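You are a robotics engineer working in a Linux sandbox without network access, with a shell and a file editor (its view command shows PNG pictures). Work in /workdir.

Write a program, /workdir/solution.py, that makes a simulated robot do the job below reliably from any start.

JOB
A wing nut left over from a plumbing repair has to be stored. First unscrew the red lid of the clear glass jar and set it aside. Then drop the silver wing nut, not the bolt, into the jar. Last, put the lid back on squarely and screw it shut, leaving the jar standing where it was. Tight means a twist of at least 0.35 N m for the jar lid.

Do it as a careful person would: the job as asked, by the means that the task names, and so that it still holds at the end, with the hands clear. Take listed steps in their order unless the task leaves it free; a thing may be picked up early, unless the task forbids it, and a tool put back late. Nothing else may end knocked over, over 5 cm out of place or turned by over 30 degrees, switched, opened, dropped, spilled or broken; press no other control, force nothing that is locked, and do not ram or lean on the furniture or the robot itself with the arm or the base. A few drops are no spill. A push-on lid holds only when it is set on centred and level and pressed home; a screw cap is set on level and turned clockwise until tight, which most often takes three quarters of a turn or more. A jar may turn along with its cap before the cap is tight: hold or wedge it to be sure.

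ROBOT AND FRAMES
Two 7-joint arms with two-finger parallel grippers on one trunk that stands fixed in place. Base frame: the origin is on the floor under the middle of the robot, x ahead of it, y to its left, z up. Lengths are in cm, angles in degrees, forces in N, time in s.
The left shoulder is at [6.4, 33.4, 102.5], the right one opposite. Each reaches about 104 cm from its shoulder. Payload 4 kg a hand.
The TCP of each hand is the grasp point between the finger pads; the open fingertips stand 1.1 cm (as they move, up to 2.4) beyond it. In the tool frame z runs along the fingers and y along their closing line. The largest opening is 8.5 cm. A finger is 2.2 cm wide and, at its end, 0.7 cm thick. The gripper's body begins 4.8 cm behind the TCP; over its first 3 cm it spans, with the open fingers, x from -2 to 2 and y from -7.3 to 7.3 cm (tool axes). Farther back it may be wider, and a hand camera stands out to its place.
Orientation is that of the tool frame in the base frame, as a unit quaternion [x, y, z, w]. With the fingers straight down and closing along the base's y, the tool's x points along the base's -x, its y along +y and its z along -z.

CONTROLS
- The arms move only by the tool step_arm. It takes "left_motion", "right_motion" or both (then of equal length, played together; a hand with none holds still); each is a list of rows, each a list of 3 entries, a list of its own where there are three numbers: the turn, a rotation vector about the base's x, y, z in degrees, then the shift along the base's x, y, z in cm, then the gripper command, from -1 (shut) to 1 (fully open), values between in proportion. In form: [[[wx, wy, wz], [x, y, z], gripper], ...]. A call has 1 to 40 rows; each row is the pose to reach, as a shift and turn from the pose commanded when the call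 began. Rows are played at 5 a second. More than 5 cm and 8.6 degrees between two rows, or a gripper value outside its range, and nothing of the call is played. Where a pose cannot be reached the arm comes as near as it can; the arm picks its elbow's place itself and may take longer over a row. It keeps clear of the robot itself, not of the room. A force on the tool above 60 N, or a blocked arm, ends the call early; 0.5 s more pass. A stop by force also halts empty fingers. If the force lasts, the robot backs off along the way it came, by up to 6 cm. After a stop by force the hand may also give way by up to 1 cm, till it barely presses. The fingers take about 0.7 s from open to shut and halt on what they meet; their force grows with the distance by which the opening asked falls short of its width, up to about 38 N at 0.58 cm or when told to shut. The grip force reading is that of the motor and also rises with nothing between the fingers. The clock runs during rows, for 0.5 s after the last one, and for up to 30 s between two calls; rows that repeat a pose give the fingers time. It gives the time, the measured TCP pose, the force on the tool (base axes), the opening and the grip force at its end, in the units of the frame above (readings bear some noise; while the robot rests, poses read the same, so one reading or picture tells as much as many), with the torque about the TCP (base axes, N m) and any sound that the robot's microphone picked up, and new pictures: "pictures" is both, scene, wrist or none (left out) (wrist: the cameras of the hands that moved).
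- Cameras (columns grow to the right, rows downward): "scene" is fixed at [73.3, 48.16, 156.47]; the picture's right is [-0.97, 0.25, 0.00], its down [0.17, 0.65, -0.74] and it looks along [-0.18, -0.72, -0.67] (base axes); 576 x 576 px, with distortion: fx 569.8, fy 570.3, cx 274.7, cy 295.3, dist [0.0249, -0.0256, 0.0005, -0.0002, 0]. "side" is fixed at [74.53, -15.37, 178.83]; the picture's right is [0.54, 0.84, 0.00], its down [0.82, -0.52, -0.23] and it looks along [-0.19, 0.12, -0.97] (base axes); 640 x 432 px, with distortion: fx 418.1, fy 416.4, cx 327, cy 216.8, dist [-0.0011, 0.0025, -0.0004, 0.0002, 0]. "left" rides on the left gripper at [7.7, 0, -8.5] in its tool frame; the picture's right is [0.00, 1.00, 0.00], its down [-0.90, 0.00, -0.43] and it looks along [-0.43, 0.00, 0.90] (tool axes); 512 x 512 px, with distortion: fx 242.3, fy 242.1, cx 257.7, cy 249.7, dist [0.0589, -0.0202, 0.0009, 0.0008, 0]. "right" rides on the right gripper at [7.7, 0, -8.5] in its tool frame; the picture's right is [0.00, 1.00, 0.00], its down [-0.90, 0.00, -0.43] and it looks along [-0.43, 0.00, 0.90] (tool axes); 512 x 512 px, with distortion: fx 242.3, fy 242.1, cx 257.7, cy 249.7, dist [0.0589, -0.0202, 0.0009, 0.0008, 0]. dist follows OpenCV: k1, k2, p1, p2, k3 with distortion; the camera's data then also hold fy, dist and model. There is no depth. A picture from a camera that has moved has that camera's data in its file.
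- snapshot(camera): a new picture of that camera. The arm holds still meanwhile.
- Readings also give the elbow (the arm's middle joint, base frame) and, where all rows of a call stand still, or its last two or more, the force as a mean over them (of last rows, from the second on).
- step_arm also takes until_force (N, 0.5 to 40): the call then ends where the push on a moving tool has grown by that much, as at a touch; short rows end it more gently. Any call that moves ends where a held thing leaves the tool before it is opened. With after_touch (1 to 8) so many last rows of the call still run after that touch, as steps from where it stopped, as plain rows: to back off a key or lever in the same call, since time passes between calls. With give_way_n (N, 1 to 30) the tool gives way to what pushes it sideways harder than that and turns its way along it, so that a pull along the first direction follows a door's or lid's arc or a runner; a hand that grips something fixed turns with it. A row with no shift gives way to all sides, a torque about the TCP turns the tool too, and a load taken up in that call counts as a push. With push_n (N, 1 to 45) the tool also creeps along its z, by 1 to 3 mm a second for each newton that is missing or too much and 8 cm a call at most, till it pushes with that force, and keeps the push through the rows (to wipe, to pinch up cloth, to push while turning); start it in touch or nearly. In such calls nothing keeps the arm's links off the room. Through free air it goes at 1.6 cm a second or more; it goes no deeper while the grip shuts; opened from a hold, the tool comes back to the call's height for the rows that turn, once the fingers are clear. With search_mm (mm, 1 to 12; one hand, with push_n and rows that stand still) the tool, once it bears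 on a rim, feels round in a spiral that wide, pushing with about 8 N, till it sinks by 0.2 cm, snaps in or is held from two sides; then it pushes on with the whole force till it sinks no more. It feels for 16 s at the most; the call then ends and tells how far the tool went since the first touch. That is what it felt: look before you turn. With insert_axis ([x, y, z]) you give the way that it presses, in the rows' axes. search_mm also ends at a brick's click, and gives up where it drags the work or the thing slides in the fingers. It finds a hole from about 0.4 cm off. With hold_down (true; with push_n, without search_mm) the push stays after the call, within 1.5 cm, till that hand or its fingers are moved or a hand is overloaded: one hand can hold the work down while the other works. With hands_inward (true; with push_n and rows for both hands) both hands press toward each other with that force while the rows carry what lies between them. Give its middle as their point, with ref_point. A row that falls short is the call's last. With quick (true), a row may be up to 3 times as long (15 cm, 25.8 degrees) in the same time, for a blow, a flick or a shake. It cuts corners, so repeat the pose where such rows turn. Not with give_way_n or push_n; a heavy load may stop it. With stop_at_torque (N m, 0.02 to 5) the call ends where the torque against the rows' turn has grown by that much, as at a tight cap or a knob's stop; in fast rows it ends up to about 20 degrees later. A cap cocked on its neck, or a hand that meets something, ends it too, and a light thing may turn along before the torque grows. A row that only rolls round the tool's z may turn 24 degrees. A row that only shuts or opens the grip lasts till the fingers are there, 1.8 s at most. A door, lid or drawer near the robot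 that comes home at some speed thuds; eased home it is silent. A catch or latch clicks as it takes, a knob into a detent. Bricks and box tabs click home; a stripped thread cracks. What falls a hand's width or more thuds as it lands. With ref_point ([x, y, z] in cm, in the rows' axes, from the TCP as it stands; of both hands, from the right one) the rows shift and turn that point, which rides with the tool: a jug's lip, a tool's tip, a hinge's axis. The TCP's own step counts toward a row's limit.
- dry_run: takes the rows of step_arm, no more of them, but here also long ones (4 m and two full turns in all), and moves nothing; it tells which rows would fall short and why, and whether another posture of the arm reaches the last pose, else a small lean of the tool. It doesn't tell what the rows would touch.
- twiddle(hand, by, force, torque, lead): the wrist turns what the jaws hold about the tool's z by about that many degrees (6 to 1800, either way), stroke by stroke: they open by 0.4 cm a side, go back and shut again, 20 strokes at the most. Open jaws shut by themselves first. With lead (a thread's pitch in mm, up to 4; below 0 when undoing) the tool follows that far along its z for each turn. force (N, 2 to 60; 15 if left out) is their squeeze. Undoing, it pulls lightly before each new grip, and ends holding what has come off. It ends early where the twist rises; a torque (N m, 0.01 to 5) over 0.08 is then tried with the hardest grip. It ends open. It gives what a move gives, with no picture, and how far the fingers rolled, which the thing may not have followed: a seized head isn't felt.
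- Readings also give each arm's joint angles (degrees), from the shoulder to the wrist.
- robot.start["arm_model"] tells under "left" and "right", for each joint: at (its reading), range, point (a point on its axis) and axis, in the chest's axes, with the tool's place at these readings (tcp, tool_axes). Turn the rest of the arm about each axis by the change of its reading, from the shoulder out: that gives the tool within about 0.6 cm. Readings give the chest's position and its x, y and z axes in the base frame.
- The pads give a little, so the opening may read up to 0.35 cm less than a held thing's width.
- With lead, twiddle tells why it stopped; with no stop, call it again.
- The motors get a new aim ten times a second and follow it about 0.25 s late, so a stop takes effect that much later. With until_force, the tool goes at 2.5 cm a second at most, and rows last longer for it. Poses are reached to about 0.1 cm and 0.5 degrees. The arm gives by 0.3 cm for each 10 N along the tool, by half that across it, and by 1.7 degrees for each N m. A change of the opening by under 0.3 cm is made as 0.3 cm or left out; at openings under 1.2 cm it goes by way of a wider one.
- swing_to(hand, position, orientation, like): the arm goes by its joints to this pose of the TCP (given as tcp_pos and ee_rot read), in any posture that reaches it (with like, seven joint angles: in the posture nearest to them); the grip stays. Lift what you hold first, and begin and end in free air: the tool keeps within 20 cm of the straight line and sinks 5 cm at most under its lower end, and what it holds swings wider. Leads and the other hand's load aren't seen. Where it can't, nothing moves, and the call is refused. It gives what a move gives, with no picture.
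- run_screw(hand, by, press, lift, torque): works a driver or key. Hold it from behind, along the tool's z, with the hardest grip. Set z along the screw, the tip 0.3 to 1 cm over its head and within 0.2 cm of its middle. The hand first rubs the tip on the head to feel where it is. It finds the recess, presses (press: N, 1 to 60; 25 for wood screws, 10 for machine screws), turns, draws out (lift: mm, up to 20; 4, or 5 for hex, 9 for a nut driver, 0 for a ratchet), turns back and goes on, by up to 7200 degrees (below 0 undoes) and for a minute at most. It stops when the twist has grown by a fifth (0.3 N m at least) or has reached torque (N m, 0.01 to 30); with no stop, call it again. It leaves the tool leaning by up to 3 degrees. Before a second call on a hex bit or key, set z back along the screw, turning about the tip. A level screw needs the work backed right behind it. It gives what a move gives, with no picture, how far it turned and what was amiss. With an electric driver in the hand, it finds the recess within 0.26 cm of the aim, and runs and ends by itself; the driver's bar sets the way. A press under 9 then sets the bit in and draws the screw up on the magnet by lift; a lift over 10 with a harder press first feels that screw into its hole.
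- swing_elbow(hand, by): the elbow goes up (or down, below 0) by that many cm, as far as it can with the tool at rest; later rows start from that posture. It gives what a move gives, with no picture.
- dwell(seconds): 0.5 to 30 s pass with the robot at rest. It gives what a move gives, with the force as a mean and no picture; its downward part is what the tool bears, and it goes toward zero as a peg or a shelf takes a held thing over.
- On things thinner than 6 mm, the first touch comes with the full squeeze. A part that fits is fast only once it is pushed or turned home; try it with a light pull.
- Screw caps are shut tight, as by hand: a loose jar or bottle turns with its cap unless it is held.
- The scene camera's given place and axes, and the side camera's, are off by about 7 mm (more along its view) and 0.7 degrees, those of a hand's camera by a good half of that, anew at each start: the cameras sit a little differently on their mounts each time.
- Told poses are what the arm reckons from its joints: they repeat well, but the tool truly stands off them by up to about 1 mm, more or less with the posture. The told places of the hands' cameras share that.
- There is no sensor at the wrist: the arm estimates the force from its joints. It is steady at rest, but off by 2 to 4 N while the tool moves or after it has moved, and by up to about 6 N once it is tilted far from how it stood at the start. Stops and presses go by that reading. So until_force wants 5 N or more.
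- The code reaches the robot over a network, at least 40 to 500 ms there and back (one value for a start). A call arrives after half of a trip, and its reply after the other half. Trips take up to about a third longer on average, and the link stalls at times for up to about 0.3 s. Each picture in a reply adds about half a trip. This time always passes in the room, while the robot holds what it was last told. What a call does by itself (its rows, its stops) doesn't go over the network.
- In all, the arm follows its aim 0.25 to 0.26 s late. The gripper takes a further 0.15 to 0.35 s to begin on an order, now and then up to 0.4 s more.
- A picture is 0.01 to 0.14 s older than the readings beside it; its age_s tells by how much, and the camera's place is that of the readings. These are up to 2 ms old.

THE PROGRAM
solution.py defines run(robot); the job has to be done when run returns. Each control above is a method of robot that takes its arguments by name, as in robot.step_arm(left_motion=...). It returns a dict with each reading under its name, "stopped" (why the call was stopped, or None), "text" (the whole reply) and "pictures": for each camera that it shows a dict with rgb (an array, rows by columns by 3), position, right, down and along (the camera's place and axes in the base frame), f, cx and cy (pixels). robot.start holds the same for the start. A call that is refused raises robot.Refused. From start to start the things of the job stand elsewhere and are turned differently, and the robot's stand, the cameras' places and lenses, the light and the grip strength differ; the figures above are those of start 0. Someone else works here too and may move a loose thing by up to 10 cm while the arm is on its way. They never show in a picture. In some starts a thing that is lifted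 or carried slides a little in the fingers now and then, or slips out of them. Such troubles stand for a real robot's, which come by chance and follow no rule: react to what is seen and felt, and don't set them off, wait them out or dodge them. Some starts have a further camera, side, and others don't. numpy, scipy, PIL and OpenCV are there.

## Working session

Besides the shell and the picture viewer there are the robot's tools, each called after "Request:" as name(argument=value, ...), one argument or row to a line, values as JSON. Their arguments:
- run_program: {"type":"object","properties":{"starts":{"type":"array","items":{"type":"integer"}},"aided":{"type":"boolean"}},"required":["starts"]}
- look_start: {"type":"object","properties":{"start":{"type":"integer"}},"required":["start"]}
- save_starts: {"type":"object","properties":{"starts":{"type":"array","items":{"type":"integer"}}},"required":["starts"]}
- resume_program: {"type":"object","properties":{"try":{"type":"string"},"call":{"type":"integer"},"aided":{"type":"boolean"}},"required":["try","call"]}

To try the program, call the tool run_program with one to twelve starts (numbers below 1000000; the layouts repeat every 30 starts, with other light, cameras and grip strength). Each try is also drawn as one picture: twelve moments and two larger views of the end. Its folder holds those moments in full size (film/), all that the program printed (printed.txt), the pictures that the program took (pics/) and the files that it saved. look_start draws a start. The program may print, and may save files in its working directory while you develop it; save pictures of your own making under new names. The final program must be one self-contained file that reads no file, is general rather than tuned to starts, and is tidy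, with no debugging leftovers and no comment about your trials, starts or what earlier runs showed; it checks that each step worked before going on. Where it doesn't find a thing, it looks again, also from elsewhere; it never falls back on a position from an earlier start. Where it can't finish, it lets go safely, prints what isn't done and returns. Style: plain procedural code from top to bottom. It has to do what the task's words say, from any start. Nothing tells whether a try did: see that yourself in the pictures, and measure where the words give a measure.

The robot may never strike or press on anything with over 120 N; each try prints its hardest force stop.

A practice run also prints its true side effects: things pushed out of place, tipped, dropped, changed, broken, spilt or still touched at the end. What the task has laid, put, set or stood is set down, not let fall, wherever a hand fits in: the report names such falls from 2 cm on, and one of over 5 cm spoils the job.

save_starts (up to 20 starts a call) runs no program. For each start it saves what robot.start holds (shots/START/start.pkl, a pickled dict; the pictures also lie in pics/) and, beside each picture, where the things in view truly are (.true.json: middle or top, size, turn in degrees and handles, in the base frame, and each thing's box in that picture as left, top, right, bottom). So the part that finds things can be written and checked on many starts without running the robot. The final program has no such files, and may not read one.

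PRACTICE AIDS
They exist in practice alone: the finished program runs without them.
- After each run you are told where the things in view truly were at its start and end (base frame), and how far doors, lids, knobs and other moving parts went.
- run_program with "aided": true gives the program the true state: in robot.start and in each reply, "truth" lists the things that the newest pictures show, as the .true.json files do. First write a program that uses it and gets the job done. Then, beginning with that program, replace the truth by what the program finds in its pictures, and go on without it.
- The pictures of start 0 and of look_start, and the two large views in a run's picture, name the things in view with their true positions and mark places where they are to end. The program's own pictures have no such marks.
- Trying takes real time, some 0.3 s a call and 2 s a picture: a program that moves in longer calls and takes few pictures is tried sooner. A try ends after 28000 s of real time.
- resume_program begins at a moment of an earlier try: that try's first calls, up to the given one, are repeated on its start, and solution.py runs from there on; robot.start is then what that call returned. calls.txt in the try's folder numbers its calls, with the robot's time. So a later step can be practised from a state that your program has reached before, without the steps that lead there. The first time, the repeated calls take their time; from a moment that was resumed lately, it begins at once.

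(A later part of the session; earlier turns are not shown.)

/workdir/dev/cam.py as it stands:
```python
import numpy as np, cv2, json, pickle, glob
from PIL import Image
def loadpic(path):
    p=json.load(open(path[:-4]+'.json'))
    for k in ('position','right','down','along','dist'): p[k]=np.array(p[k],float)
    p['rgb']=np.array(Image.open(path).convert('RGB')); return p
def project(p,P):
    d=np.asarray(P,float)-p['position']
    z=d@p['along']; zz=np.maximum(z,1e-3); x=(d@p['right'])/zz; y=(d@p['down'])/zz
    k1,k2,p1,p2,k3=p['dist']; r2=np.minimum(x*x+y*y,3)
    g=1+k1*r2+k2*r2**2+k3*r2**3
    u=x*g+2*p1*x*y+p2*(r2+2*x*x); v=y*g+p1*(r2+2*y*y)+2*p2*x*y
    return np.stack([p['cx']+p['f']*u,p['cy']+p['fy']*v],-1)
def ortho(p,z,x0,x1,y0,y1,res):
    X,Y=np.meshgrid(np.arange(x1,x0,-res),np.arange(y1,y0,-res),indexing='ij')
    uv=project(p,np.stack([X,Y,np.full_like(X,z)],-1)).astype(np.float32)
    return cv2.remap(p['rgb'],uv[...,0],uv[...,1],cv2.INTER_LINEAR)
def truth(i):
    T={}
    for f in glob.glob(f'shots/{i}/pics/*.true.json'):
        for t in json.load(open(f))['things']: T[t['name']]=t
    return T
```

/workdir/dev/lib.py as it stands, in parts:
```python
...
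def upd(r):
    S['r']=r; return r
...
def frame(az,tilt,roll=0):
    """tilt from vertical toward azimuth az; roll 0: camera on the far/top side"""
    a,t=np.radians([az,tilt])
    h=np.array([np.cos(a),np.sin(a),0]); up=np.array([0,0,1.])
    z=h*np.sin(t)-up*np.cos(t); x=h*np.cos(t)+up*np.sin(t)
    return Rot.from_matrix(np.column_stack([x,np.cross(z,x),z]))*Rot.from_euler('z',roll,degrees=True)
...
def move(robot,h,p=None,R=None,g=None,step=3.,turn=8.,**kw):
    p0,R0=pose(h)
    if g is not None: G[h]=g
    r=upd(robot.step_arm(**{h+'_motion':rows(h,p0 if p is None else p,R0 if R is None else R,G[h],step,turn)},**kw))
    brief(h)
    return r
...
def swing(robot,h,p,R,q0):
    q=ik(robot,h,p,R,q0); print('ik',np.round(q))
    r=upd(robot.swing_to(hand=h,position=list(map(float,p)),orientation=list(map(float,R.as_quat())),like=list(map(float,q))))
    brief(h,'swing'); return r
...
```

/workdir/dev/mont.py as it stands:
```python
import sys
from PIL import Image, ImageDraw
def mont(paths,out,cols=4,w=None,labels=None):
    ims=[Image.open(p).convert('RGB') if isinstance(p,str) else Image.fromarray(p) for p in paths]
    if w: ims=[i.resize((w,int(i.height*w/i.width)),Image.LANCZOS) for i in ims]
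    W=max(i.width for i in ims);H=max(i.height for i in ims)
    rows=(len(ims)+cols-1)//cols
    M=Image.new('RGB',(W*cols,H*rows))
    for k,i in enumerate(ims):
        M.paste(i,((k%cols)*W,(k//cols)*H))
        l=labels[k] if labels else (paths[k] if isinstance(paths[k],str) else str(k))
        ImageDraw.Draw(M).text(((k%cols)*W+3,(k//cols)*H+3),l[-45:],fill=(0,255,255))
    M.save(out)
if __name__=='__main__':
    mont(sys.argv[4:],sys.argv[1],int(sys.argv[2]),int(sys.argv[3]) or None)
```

```bash
cd /workdir; python3 - <<'E'
import sys; sys.path.insert(0,'dev')
from cam import *; from mont import mont
ims=[]
for i,c in ((5,'scene'),(2,'scene'),(11,'scene'),(0,'side'),(9,'side'),(12,'side'),(12,'scene'),(3,'side')):
    p=pickle.load(open(f'shots/{i}/start.pkl','rb'))['pictures'][c]
    back={5:101,2:98.5,11:100.5,0:100.5,9:96,12:80.5,3:90}[i]
    a=p['rgb'].copy()
    for dx,z,col in ((2,113,(0,0,255)),(-8,121,(255,0,0)),(-13,121,(0,255,0)),(-13,126,(0,255,255)),(2,80,(255,255,255))):
        uv=project(p,np.array([[back+dx,y,z] for y in np.arange(-62,30,2.)]))
        ok=(np.abs(uv)<900).all(1)
        cv2.polylines(a,[uv[ok].astype(np.int32)],False,col,1)
    ims.append(a)
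mont(ims,'dev/m.png',4,480)
E
cat dev/lib.py > solution.py; cat >> solution.py <<'E'
def run(robot):
    upd(robot.start)
    swing(robot,'left',[54,8,114],frame(-10,22),[20,20,0,60,0,80,-30])
    robot.snapshot(camera='left')
    move(robot,'left',[60,10,108],frame(0,15),pictures='wrist')
    move(robot,'left',[62,-6,106],frame(-20,25),pictures='wrist')
E
```

```text
(no output)
```

View /workdir/dev/m.png

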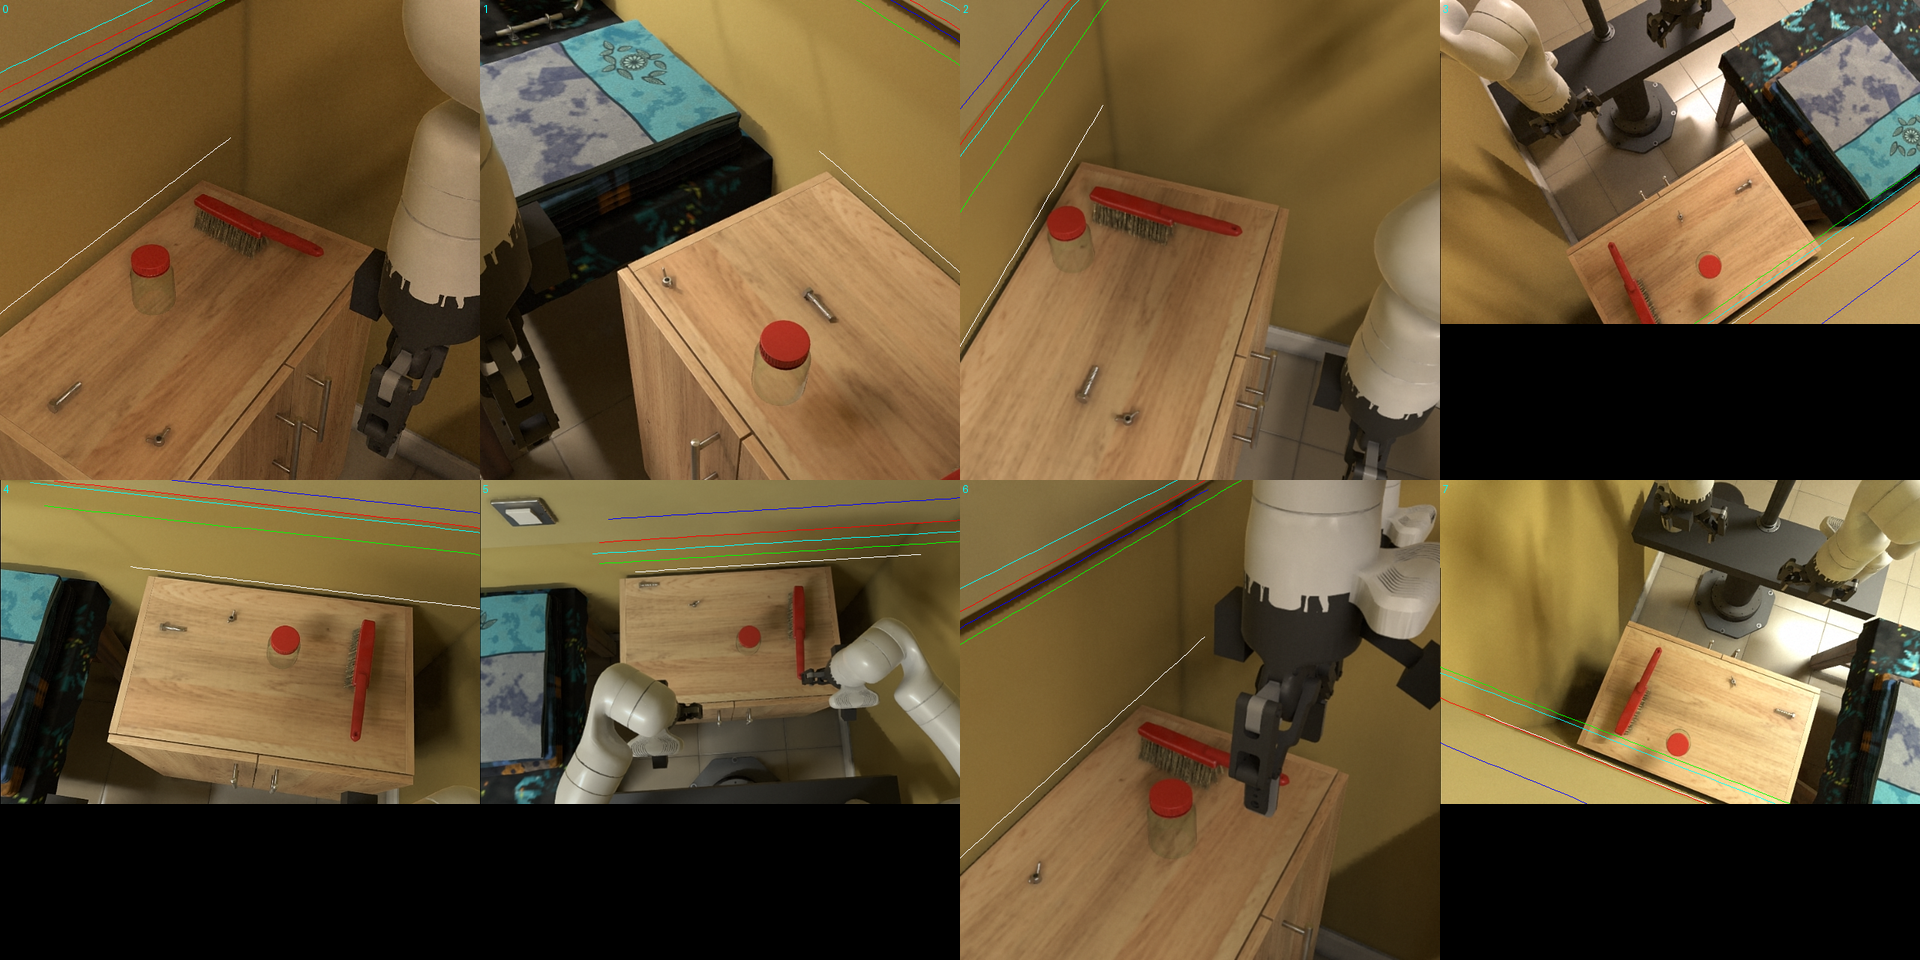

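Request:
run_program(
  starts=[0,1,2,3,4,5,6,7,8,9,10,11],
  aided=true,
)

```text
start 0: the program ran to its end; ended at 13 s after 4 calls; force stops 0; side effects: none; picture: runs/010_start0/film.png
truly, at the start (base frame, cm): glass jar middle [85.2, -13.6, 84.9], turned 163.0 degrees; wing nut middle [69.1, -12.9, 81.0], turned 167.0 degrees; parts jar top [85.2, -13.6, 80.4], turned 163.0 degrees
truly, at the end (base frame, cm): glass jar middle [85.2, -13.6, 84.9], turned 163.0 degrees; wing nut middle [69.1, -12.9, 81.0], turned 167.0 degrees; parts jar top [85.2, -13.6, 80.4], turned 163.0 degrees; jar lid middle [85.2, -13.6, 89.4], turned 162.0 degrees; bolt middle [71.8, 9.0, 80.9], turned -90.0 degrees; hand brush middle [78.7, -35.0, 83.9], turned -5.0 degrees
ik [ 32.  16.  -0.  74.   9.  69. -24.]
swing left t 9.2 [54.04, 7.96, 114.02] [ 0.369 -0.065 -0.927] F [1.0, 0.2, -0.3] T [-0.15, 0.37, 0.05] op 8.52 0.0 J [32.3, 16.3, 0.4, 74.0, 8.4, 69.3, -23.6] stop None
 left t 10.9 [59.99, 10.1, 107.92] [ 0.254  0.003 -0.967] F [-0.6, -1.5, -0.4] T [0.12, 0.14, 0.13] op 8.52 0.1 J [28.1, 28.6, 3.1, 64.3, 5.3, 74.0, -26.3] stop None
 left t 12.9 [62.02, -6.06, 106.05] [ 0.401 -0.145 -0.905] F [0.2, 0.5, -0.2] T [-0.22, 0.22, -0.02] op 8.52 0.1 J [37.6, 35.4, -1.3, 59.6, 9.7, 61.3, -21.6] stop None

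start 1: the program ran to its end; ended at 12 s after 4 calls; force stops 0; side effects: none; picture: runs/010_start1/film.png
truly, at the start (base frame, cm): glass jar middle [86.1, -18.0, 84.9], turned 78.0 degrees; wing nut middle [78.4, 5.5, 81.0], turned -133.0 degrees; parts jar top [86.1, -18.0, 80.4], turned 78.0 degrees
truly, at the end (base frame, cm): glass jar middle [86.1, -18.0, 84.9], turned 78.0 degrees; wing nut middle [78.4, 5.5, 81.0], turned -133.0 degrees; parts jar top [86.1, -18.0, 80.4], turned 78.0 degrees; bolt middle [72.4, 9.0, 80.9], turned -90.0 degrees; jar lid middle [86.1, -18.0, 89.4], turned 78.0 degrees; hand brush middle [78.7, -35.0, 83.9], turned -5.0 degrees
ik [ 32.  16.  -0.  74.   9.  69. -24.]
swing left t 9.2 [53.99, 7.98, 114.01] [ 0.369 -0.06  -0.927] F [-0.1, 0.0, 0.9] T [-0.03, 0.03, 0.02] op 8.51 0.0 J [33.4, 16.2, 1.7, 74.0, 8.2, 69.5, -23.2] stop None
 left t 10.4 [60.04, 10.0, 107.99] [ 0.258 -0.006 -0.966] F [0.3, -0.9, 0.6] T [0.11, 0.18, -0.2] op 8.51 0.1 J [28.5, 28.4, 4.2, 64.5, 4.1, 73.5, -25.7] stop None
 left t 12.2 [61.95, -6.02, 105.96] [ 0.398 -0.141 -0.907] F [-1.2, 0.2, 1.0] T [0.04, 0.06, -0.14] op 8.51 0.0 J [38.3, 35.5, -0.1, 59.4, 9.0, 61.7, -21.1] stop None

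start 2: the program ran to its end; ended at 15 s after 4 calls; force stops 0; side effects: none; picture: runs/010_start2/film.png
truly, at the start (base frame, cm): glass jar middle [67.5, -6.2, 84.9], turned 1.0 degrees; wing nut middle [63.9, 16.5, 81.0], turned -101.0 degrees; parts jar top [67.5, -6.2, 80.4], turned 1.0 degrees; jar lid middle [67.5, -6.2, 89.4], turned 1.0 degrees
truly, at the end (base frame, cm): glass jar middle [67.5, -6.2, 84.9], turned 1.0 degrees; wing nut middle [63.9, 16.5, 81.0], turned -101.0 degrees; parts jar top [67.5, -6.2, 80.4], turned 1.0 degrees; jar lid middle [67.5, -6.2, 89.4], turned 1.0 degrees; bolt middle [80.0, 0.6, 80.9], turned -90.0 degrees; hand brush middle [78.7, -30.0, 83.9], turned -5.0 degrees
ik [ 32.  16.  -0.  74.   9.  69. -24.]
swing left t 9.5 [54.0, 7.99, 113.96] [ 0.367 -0.062 -0.928] F [1.6, -1.5, -1.1] T [0.05, 0.15, 0.13] op 8.51 0.0 J [31.4, 16.4, -0.9, 73.9, 9.0, 69.6, -23.8] stop None
 left t 11.7 [59.98, 10.05, 108.05] [ 0.26  -0.004 -0.966] F [0.0, -1.8, -0.8] T [0.11, 0.0, 0.14] op 8.51 0.1 J [27.3, 28.2, 1.8, 64.8, 5.7, 73.4, -27.0] stop None
 left t 14.1 [62.05, -6.06, 106.0] [ 0.399 -0.144 -0.906] F [-0.5, -1.2, -2.1] T [0.04, -0.1, 0.05] op 8.51 0.0 J [37.1, 35.6, -2.4, 59.4, 10.7, 61.5, -22.0] stop None

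start 3: the program ran to its end; ended at 12 s after 4 calls; force stops 0; side effects: none; picture: runs/010_start3/film.png
truly, at the start (base frame, cm): glass jar middle [79.0, -3.9, 84.9], turned -143.0 degrees; wing nut middle [56.1, 6.0, 81.0], turned 41.0 degrees; parts jar top [79.0, -3.9, 80.4], turned -143.0 degrees; bolt middle [59.7, 24.0, 80.9], turned -90.0 degrees
truly, at the end (base frame, cm): glass jar middle [79.0, -3.9, 84.9], turned -143.0 degrees; wing nut middle [56.1, 6.0, 81.0], turned 41.0 degrees; parts jar top [79.0, -3.9, 80.4], turned -143.0 degrees; jar lid middle [79.0, -3.9, 89.4], turned -143.0 degrees; hand brush middle [68.7, -20.0, 83.9], turned -5.0 degrees; bolt middle [59.7, 24.0, 80.9], turned -90.0 degrees
ik [ 32.  16.  -0.  74.   9.  69. -24.]
swing left t 9.2 [53.96, 7.97, 113.95] [ 0.373 -0.063 -0.926] F [-1.3, -0.9, 1.2] T [0.1, -0.02, 0.34] op 8.52 0.1 J [32.3, 16.1, 0.2, 74.4, 8.9, 69.1, -23.7] stop None
 left t 10.5 [60.02, 10.0, 108.05] [ 0.254 -0.008 -0.967] F [0.1, -2.3, -0.8] T [0.33, 0.18, 0.22] op 8.52 0.2 J [27.5, 28.4, 2.6, 64.3, 4.7, 73.9, -26.0] stop None
 left t 12.3 [62.01, -5.99, 106.06] [ 0.4   -0.136 -0.906] F [-2.4, 1.6, 0.0] T [-0.08, -0.14, 0.14] op 8.52 0.0 J [37.7, 35.5, -1.3, 59.3, 10.1, 61.8, -21.9] stop None

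start 4: the program ran to its end; ended at 12 s after 4 calls; force stops 0; side effects: none; picture: runs/010_start4/film.png
truly, at the start (base frame, cm): glass jar middle [61.2, -17.4, 84.9], turned 57.0 degrees; wing nut middle [63.0, -9.7, 81.0], turned -157.0 degrees; parts jar top [61.2, -17.4, 80.4], turned 57.0 degrees; jar lid middle [61.2, -17.4, 89.4], turned 57.0 degrees
truly, at the end (base frame, cm): glass jar middle [61.2, -17.4, 84.9], turned 57.0 degrees; wing nut middle [63.0, -9.7, 81.0], turned -157.0 degrees; parts jar top [61.2, -17.4, 80.4], turned 57.0 degrees; jar lid middle [61.2, -17.4, 89.4], turned 57.0 degrees; hand brush middle [73.7, -30.0, 83.9], turned -5.0 degrees; bolt middle [75.0, 17.4, 80.9], turned -90.0 degrees
ik [ 32.  16.  -0.  74.   9.  69. -24.]
swing left t 8.9 [54.06, 7.99, 113.96] [ 0.367 -0.064 -0.928] F [-1.3, 0.5, -1.0] T [-0.22, -0.24, -0.16] op 8.53 0.1 J [32.1, 16.4, 0.1, 73.9, 8.6, 69.5, -23.3] stop None
 left t 10.5 [59.98, 10.04, 108.03] [ 0.258 -0.004 -0.966] F [1.1, -0.6, -0.3] T [-0.1, 0.19, -0.06] op 8.53 0.0 J [27.8, 28.3, 2.8, 64.5, 5.1, 73.7, -26.5] stop None
 left t 12.4 [61.99, -6.03, 106.0] [ 0.401 -0.14  -0.905] F [0.3, 0.0, -1.6] T [-0.03, 0.02, -0.2] op 8.53 0.0 J [37.6, 35.5, -1.5, 59.6, 10.2, 61.4, -21.5] stop None

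start 5: the program ran to its end; ended at 15 s after 4 calls; force stops 0; side effects: none; picture: runs/010_start5/film.png
truly, at the start (base frame, cm): glass jar middle [85.5, -13.9, 84.9], turned -118.0 degrees; wing nut middle [67.4, 6.9, 81.0], turned -115.0 degrees; parts jar top [85.5, -13.9, 80.4], turned -118.0 degrees
truly, at the end (base frame, cm): glass jar middle [85.5, -13.9, 84.9], turned -118.0 degrees; wing nut middle [67.4, 6.9, 81.0], turned -115.0 degrees; parts jar top [85.5, -13.9, 80.4], turned -118.0 degrees; jar lid middle [85.5, -13.9, 89.4], turned -118.0 degrees; bolt middle [83.1, 9.0, 80.9], turned -90.0 degrees; hand brush middle [78.7, -35.0, 83.9], turned -5.0 degrees
truly, parts that move: tube light switch rocker turns from -7 (shut) to 7 (open) degrees: 7 at the start, 7 to 7 on the way, 7 at the end
ik [ 32.  16.  -0.  74.   9.  69. -24.]
swing left t 9.4 [53.95, 8.0, 113.98] [ 0.371 -0.063 -0.927] F [-0.6, 0.8, -0.7] T [-0.21, -0.07, -0.17] op 8.51 0.0 J [33.4, 16.1, 1.8, 74.2, 8.1, 69.2, -22.9] stop None
 left t 11.8 [60.06, 10.09, 108.03] [ 0.256  0.001 -0.967] F [-1.1, 0.3, 1.0] T [-0.14, -0.02, -0.14] op 8.51 0.0 J [28.8, 28.5, 4.5, 64.3, 4.3, 73.9, -26.2] stop None
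 left t 14.2 [62.0, -6.2, 106.04] [ 0.398 -0.15  -0.905] F [-0.1, 2.7, 0.6] T [-0.51, 0.01, -0.28] op 8.51 0.1 J [38.1, 35.4, -0.2, 59.5, 8.7, 61.3, -20.8] stop None

start 6: the program ran to its end; ended at 12 s after 4 calls; force stops 0; side effects: none; picture: runs/010_start6/film.png
truly, at the start (base frame, cm): glass jar middle [68.7, 6.1, 84.9], turned 170.0 degrees; wing nut middle [83.0, 20.9, 81.0], turned -116.0 degrees; parts jar top [68.7, 6.1, 80.4], turned 170.0 degrees; jar lid middle [68.7, 6.1, 89.4], turned 170.0 degrees; hand brush middle [73.7, -25.0, 83.9], turned -5.0 degrees
truly, at the end (base frame, cm): glass jar middle [68.7, 6.1, 84.9], turned 170.0 degrees; wing nut middle [83.0, 20.9, 81.0], turned -116.0 degrees; parts jar top [68.7, 6.1, 80.4], turned 170.0 degrees; jar lid middle [68.7, 6.1, 89.4], turned 170.0 degrees; hand brush middle [73.7, -25.0, 83.9], turned -5.0 degrees; bolt middle [87.9, 19.0, 80.9], turned -90.0 degrees
truly, parts that move: tube light switch rocker turns from -7 (shut) to 7 (open) degrees: 7 at the start, 7 to 7 on the way, 7 at the end
ik [ 32.  16.  -0.  74.   9.  69. -24.]
swing left t 9.0 [53.95, 7.99, 114.01] [ 0.367 -0.062 -0.928] F [-0.3, 1.3, 0.4] T [-0.03, -0.12, -0.29] op 8.51 0.1 J [30.5, 16.3, -2.2, 73.9, 9.6, 69.6, -24.1] stop None
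 left t 10.3 [60.06, 10.08, 108.04] [ 0.26  -0.004 -0.966] F [1.4, -0.7, 0.6] T [0.24, 0.14, -0.21] op 8.51 0.2 J [26.5, 28.3, 0.6, 64.6, 6.4, 73.5, -27.3] stop None
 left t 12.2 [61.98, -6.14, 105.94] [ 0.4   -0.139 -0.906] F [3.6, -1.2, 1.5] T [0.12, 0.48, -0.18] op 8.51 0.1 J [36.9, 35.7, -3.3, 59.4, 11.7, 61.6, -22.8] stop None

start 7: the program ran to its end; ended at 14 s after 4 calls; force stops 0; side effects: none; picture: runs/010_start7/film.png
truly, at the start (base frame, cm): glass jar middle [72.8, 2.4, 84.9], turned 139.0 degrees; wing nut middle [77.7, 12.4, 81.0], turned -156.0 degrees; parts jar top [72.8, 2.4, 80.4], turned 139.0 degrees; jar lid middle [72.8, 2.4, 89.4], turned 139.0 degrees
truly, at the end (base frame, cm): glass jar middle [72.8, 2.4, 84.9], turned 139.0 degrees; wing nut middle [77.7, 12.4, 81.0], turned -156.0 degrees; parts jar top [72.8, 2.4, 80.4], turned 139.0 degrees; jar lid middle [72.8, 2.4, 89.4], turned 139.0 degrees; bolt middle [85.7, 9.0, 80.9], turned -90.0 degrees; hand brush middle [78.7, -35.0, 83.9], turned -5.0 degrees
ik [ 32.  16.  -0.  74.   9.  69. -24.]
swing left t 9.7 [53.94, 8.0, 114.0] [ 0.367 -0.062 -0.928] F [-0.6, -2.7, -2.5] T [0.22, -0.2, 0.0] op 8.51 0.1 J [31.1, 16.4, -1.3, 73.8, 9.2, 69.8, -23.9] stop None
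 left t 11.8 [60.12, 10.02, 107.95] [ 0.258 -0.001 -0.966] F [0.0, -2.6, -3.5] T [0.23, -0.11, 0.08] op 8.51 0.0 J [27.1, 28.5, 1.4, 64.5, 6.0, 73.6, -27.1] stop None
 left t 14.0 [61.98, -6.04, 106.02] [ 0.402 -0.145 -0.904] F [1.0, -1.6, -1.2] T [0.25, -0.02, -0.01] op 8.51 0.1 J [36.9, 35.3, -2.9, 59.8, 11.0, 61.2, -21.8] stop None

start 8: the program ran to its end; ended at 13 s after 4 calls; force stops 0; side effects: none; picture: runs/010_start8/film.png
truly, at the start (base frame, cm): glass jar middle [71.9, -15.7, 84.9], turned -130.0 degrees; wing nut middle [74.6, -6.0, 81.0], turned 49.0 degrees; parts jar top [71.9, -15.7, 80.4], turned -130.0 degrees
truly, at the end (base frame, cm): glass jar middle [71.9, -15.7, 84.9], turned -130.0 degrees; wing nut middle [74.6, -6.0, 81.0], turned 49.0 degrees; parts jar top [71.9, -15.7, 80.4], turned -130.0 degrees; jar lid middle [71.9, -15.7, 89.4], turned -130.0 degrees; bolt middle [80.1, 9.0, 80.9], turned -90.0 degrees; hand brush middle [83.7, -35.0, 83.9], turned -5.0 degrees
ik [ 32.  16.  -0.  74.   9.  69. -24.]
swing left t 9.3 [53.97, 7.98, 113.95] [ 0.365 -0.063 -0.929] F [0.3, -1.5, 0.9] T [-0.05, 0.08, -0.09] op 8.51 0.1 J [33.0, 16.4, 1.3, 73.9, 8.3, 69.6, -23.0] stop None
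 left t 10.6 [60.05, 10.06, 108.04] [ 0.264 -0.001 -0.965] F [0.4, -0.7, 0.8] T [0.03, 0.05, 0.06] op 8.51 0.2 J [28.6, 28.2, 4.0, 64.8, 4.7, 73.2, -26.4] stop None
 left t 12.4 [61.91, -6.01, 105.98] [ 0.393 -0.144 -0.908] F [0.0, -1.5, -0.1] T [0.19, 0.01, 0.03] op 8.51 0.2 J [37.8, 35.6, -0.7, 59.2, 9.0, 61.9, -21.1] stop None

start 9: the program ran to its end; ended at 14 s after 4 calls; force stops 0; side effects: none; picture: runs/010_start9/film.png
truly, at the start (base frame, cm): glass jar middle [78.8, -12.6, 84.9], turned 2.0 degrees; wing nut middle [86.5, 0.4, 81.0], turned 162.0 degrees; parts jar top [78.8, -12.6, 80.4], turned 2.0 degrees
truly, at the end (base frame, cm): glass jar middle [78.8, -12.6, 84.9], turned 2.0 degrees; wing nut middle [86.5, 0.4, 81.0], turned 162.0 degrees; parts jar top [78.8, -12.6, 80.4], turned 2.0 degrees; jar lid middle [78.8, -12.6, 89.4], turned 2.0 degrees; hand brush middle [73.7, -30.0, 83.9], turned -5.0 degrees; bolt middle [81.8, 14.0, 80.9], turned -90.0 degrees
ik [ 32.  16.  -0.  74.   9.  69. -24.]
swing left t 9.2 [53.96, 7.98, 114.0] [ 0.363 -0.066 -0.929] F [-1.7, -1.7, 1.3] T [-0.04, -0.16, 0.01] op 8.53 0.0 J [33.1, 16.3, 1.7, 73.9, 7.7, 69.6, -22.8] stop None
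 left t 11.4 [60.09, 10.05, 108.02] [ 0.262  0.004 -0.965] F [0.1, -1.1, 0.6] T [-0.04, 0.02, -0.03] op 8.53 0.1 J [29.0, 28.3, 4.4, 64.6, 4.8, 73.5, -26.3] stop None
 left t 13.8 [62.0, -6.09, 105.93] [ 0.399 -0.144 -0.906] F [-0.6, -1.5, -0.1] T [0.16, -0.11, 0.19] op 8.53 0.1 J [38.2, 35.4, -0.2, 59.7, 9.0, 61.2, -21.1] stop None

start 10: the program ran to its end; ended at 14 s after 4 calls; force stops 0; side effects: none; picture: runs/010_start10/film.png
truly, at the start (base frame, cm): glass jar middle [69.6, -13.9, 84.9], turned 51.0 degrees; wing nut middle [87.0, 0.5, 81.0], turned -14.0 degrees; parts jar top [69.6, -13.9, 80.4], turned 51.0 degrees
truly, at the end (base frame, cm): glass jar middle [69.6, -13.9, 84.9], turned 51.0 degrees; wing nut middle [87.0, 0.5, 81.0], turned -14.0 degrees; parts jar top [69.6, -13.9, 80.4], turned 51.0 degrees; jar lid middle [69.6, -13.9, 89.4], turned 51.0 degrees; bolt middle [80.0, 13.8, 80.9], turned -90.0 degrees; hand brush middle [78.7, -35.0, 83.9], turned -5.0 degrees
ik [ 32.  16.  -0.  74.   9.  69. -24.]
swing left t 9.1 [53.99, 7.97, 113.96] [ 0.365 -0.061 -0.929] F [-2.6, 2.7, 1.4] T [-0.39, -0.11, 0.07] op 8.51 0.0 J [31.8, 16.5, -0.4, 73.7, 8.9, 69.8, -23.8] stop None
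 left t 11.1 [60.05, 10.01, 108.08] [ 0.264 -0.008 -0.965] F [-2.3, 0.6, 0.9] T [-0.09, -0.26, 0.1] op 8.51 0.0 J [27.5, 28.1, 2.2, 65.0, 5.5, 73.0, -26.6] stop None
 left t 13.5 [61.98, -6.01, 105.95] [ 0.398 -0.138 -0.907] F [-2.9, 1.2, 0.0] T [-0.16, -0.36, 0.21] op 8.51 0.2 J [37.5, 35.7, -1.9, 59.2, 10.6, 62.0, -21.8] stop None

start 11: the program ran to its end; ended at 13 s after 4 calls; force stops 0; side effects: none; picture: runs/010_start11/film.png
truly, at the start (base frame, cm): glass jar middle [92.2, -20.1, 84.9], turned -97.0 degrees; wing nut middle [72.6, 5.2, 81.0], turned 38.0 degrees; parts jar top [92.2, -20.1, 80.4], turned -97.0 degrees
truly, at the end (base frame, cm): glass jar middle [92.2, -20.1, 84.9], turned -97.0 degrees; wing nut middle [72.6, 5.2, 81.0], turned 38.0 degrees; parts jar top [92.2, -20.1, 80.4], turned -97.0 degrees; bolt middle [80.0, 1.8, 80.9], turned -90.0 degrees; jar lid middle [92.2, -20.1, 89.4], turned -97.0 degrees; hand brush middle [78.7, -30.0, 83.9], turned -5.0 degrees
ik [ 32.  16.  -0.  74.   9.  69. -24.]
swing left t 9.3 [54.04, 8.01, 113.96] [ 0.367 -0.061 -0.928] F [-0.1, 2.7, 0.8] T [-0.34, 0.08, -0.05] op 8.51 0.1 J [32.0, 16.4, -0.1, 73.8, 8.9, 69.6, -23.9] stop None
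 left t 10.7 [59.91, 9.96, 108.08] [ 0.256 -0.002 -0.967] F [1.8, 0.7, 0.9] T [0.0, 0.33, 0.0] op 8.51 0.1 J [27.7, 28.4, 2.4, 64.4, 5.4, 73.9, -26.4] stop None
 left t 12.5 [62.08, -6.04, 105.97] [ 0.403 -0.145 -0.904] F [0.9, -0.9, -0.1] T [0.05, 0.22, -0.04] op 8.51 0.1 J [37.4, 35.4, -1.8, 59.7, 10.2, 61.1, -21.9] stop None
```

```bash
cd /workdir; ls runs/010_start0/pics/; python3 dev/mont.py dev/m.png 4 480 $(for i in 0 1 2 3 4 5 6 7 8 9 10 11; do ls runs/010_start$i/pics/*_left.png | sed -n 2p; done)
```

```text
000_left.json
000_left.png
000_right.json
000_right.png
000_scene.json
000_scene.png
000_side.json
000_side.png
003_left.json
003_left.png
004_left.json
004_left.png
005_left.json
005_left.png
```

View /workdir/dev/m.png

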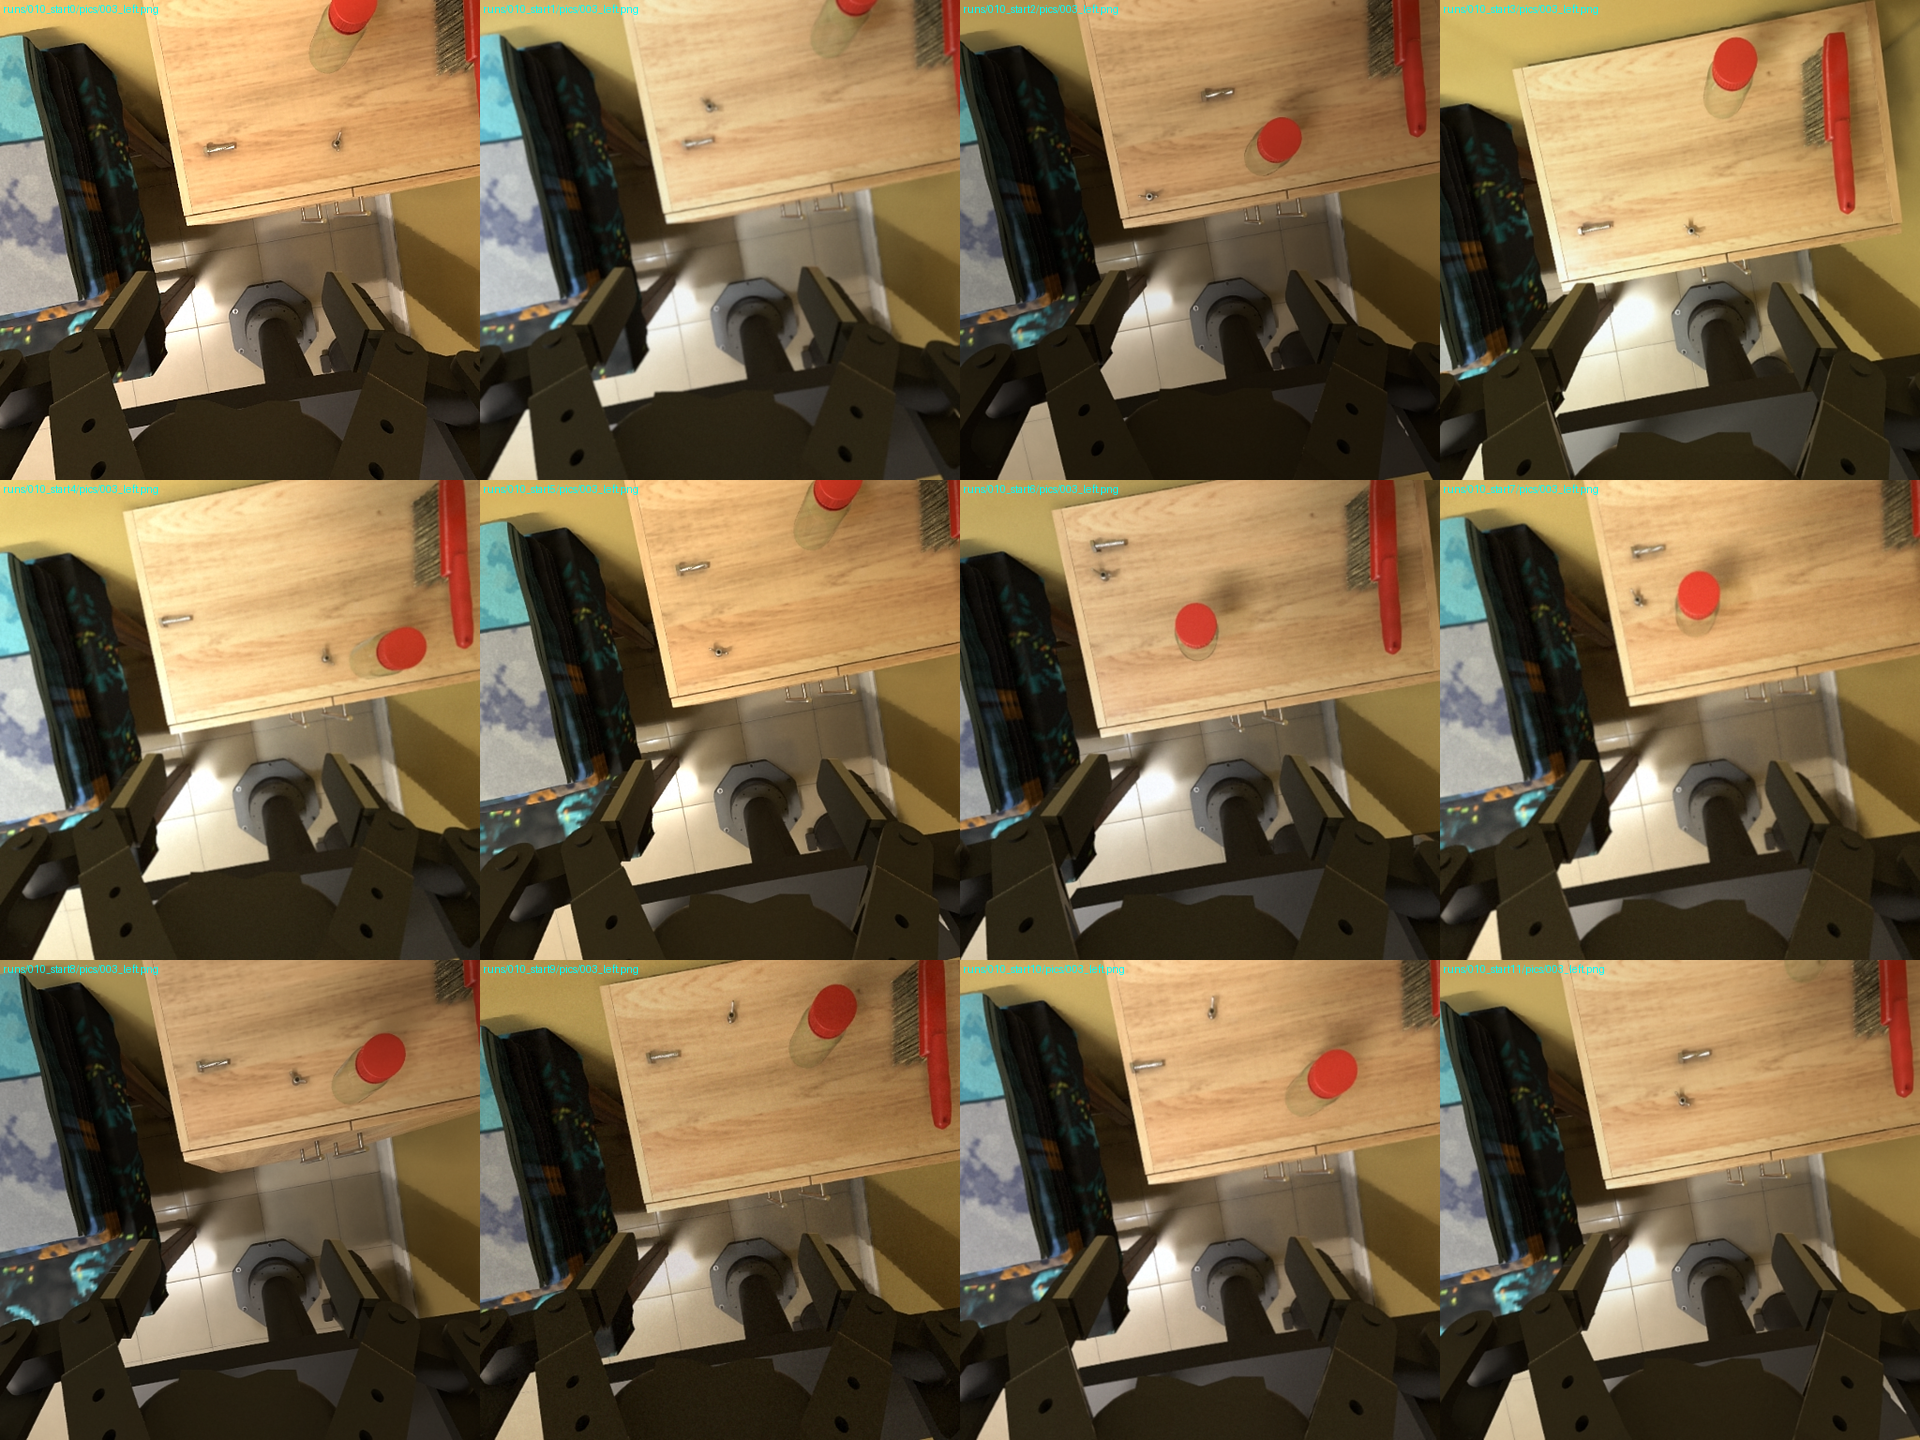

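```bash
cd /workdir; cat > dev/t1.py <<'E'
import sys; sys.path.insert(0,'dev')
from cam import *; from mont import mont
B={0:(71.8,9),1:(72.4,9),2:(80,.6),3:(59.7,24),4:(75,17.4),5:(83.1,9),6:(87.9,19),7:(85.7,9),8:(80.1,9),9:(81.8,14),10:(80,13.8),11:(80,1.8)}
ims=[]
def feats(a):
    L=np.log(a.astype(np.float32)+12)
    sm=cv2.resize(a,None,fx=.25,fy=.25,interpolation=cv2.INTER_AREA)
    bg=cv2.resize(cv2.medianBlur(sm,13),a.shape[1::-1],interpolation=cv2.INTER_LINEAR)
    D=cv2.GaussianBlur(L-np.log(bg.astype(np.float32)+12),(0,0),1)
    return -D.mean(-1), D[...,2]-D[...,0]
for i in range(12):
    T=truth(i); n=T['wing nut']['centre']
    fs=sorted(glob.glob(f'runs/010_start{i}/pics/*_left.png'))
    row=[]
    for f,c in ((fs[1],n),(fs[2],n),(fs[1],B[i])):
        p=loadpic(f); a=ortho(p,80.8,c[0]-8,c[0]+8,c[1]-8,c[1]+8,.1)[:160,:160]
        d,g=feats(a)
        gray=lambda v:np.repeat(np.clip(v,0,255).astype(np.uint8)[...,None],3,-1)
        row+=[a[30:130,30:130],gray(60+d*250)[30:130,30:130],gray(60+g*500)[30:130,30:130]]
    ims.append(np.hstack(row))
mont(ims,'dev/m.png',2,None)
E
python3 dev/t1.py
```

```text
(no output)
```

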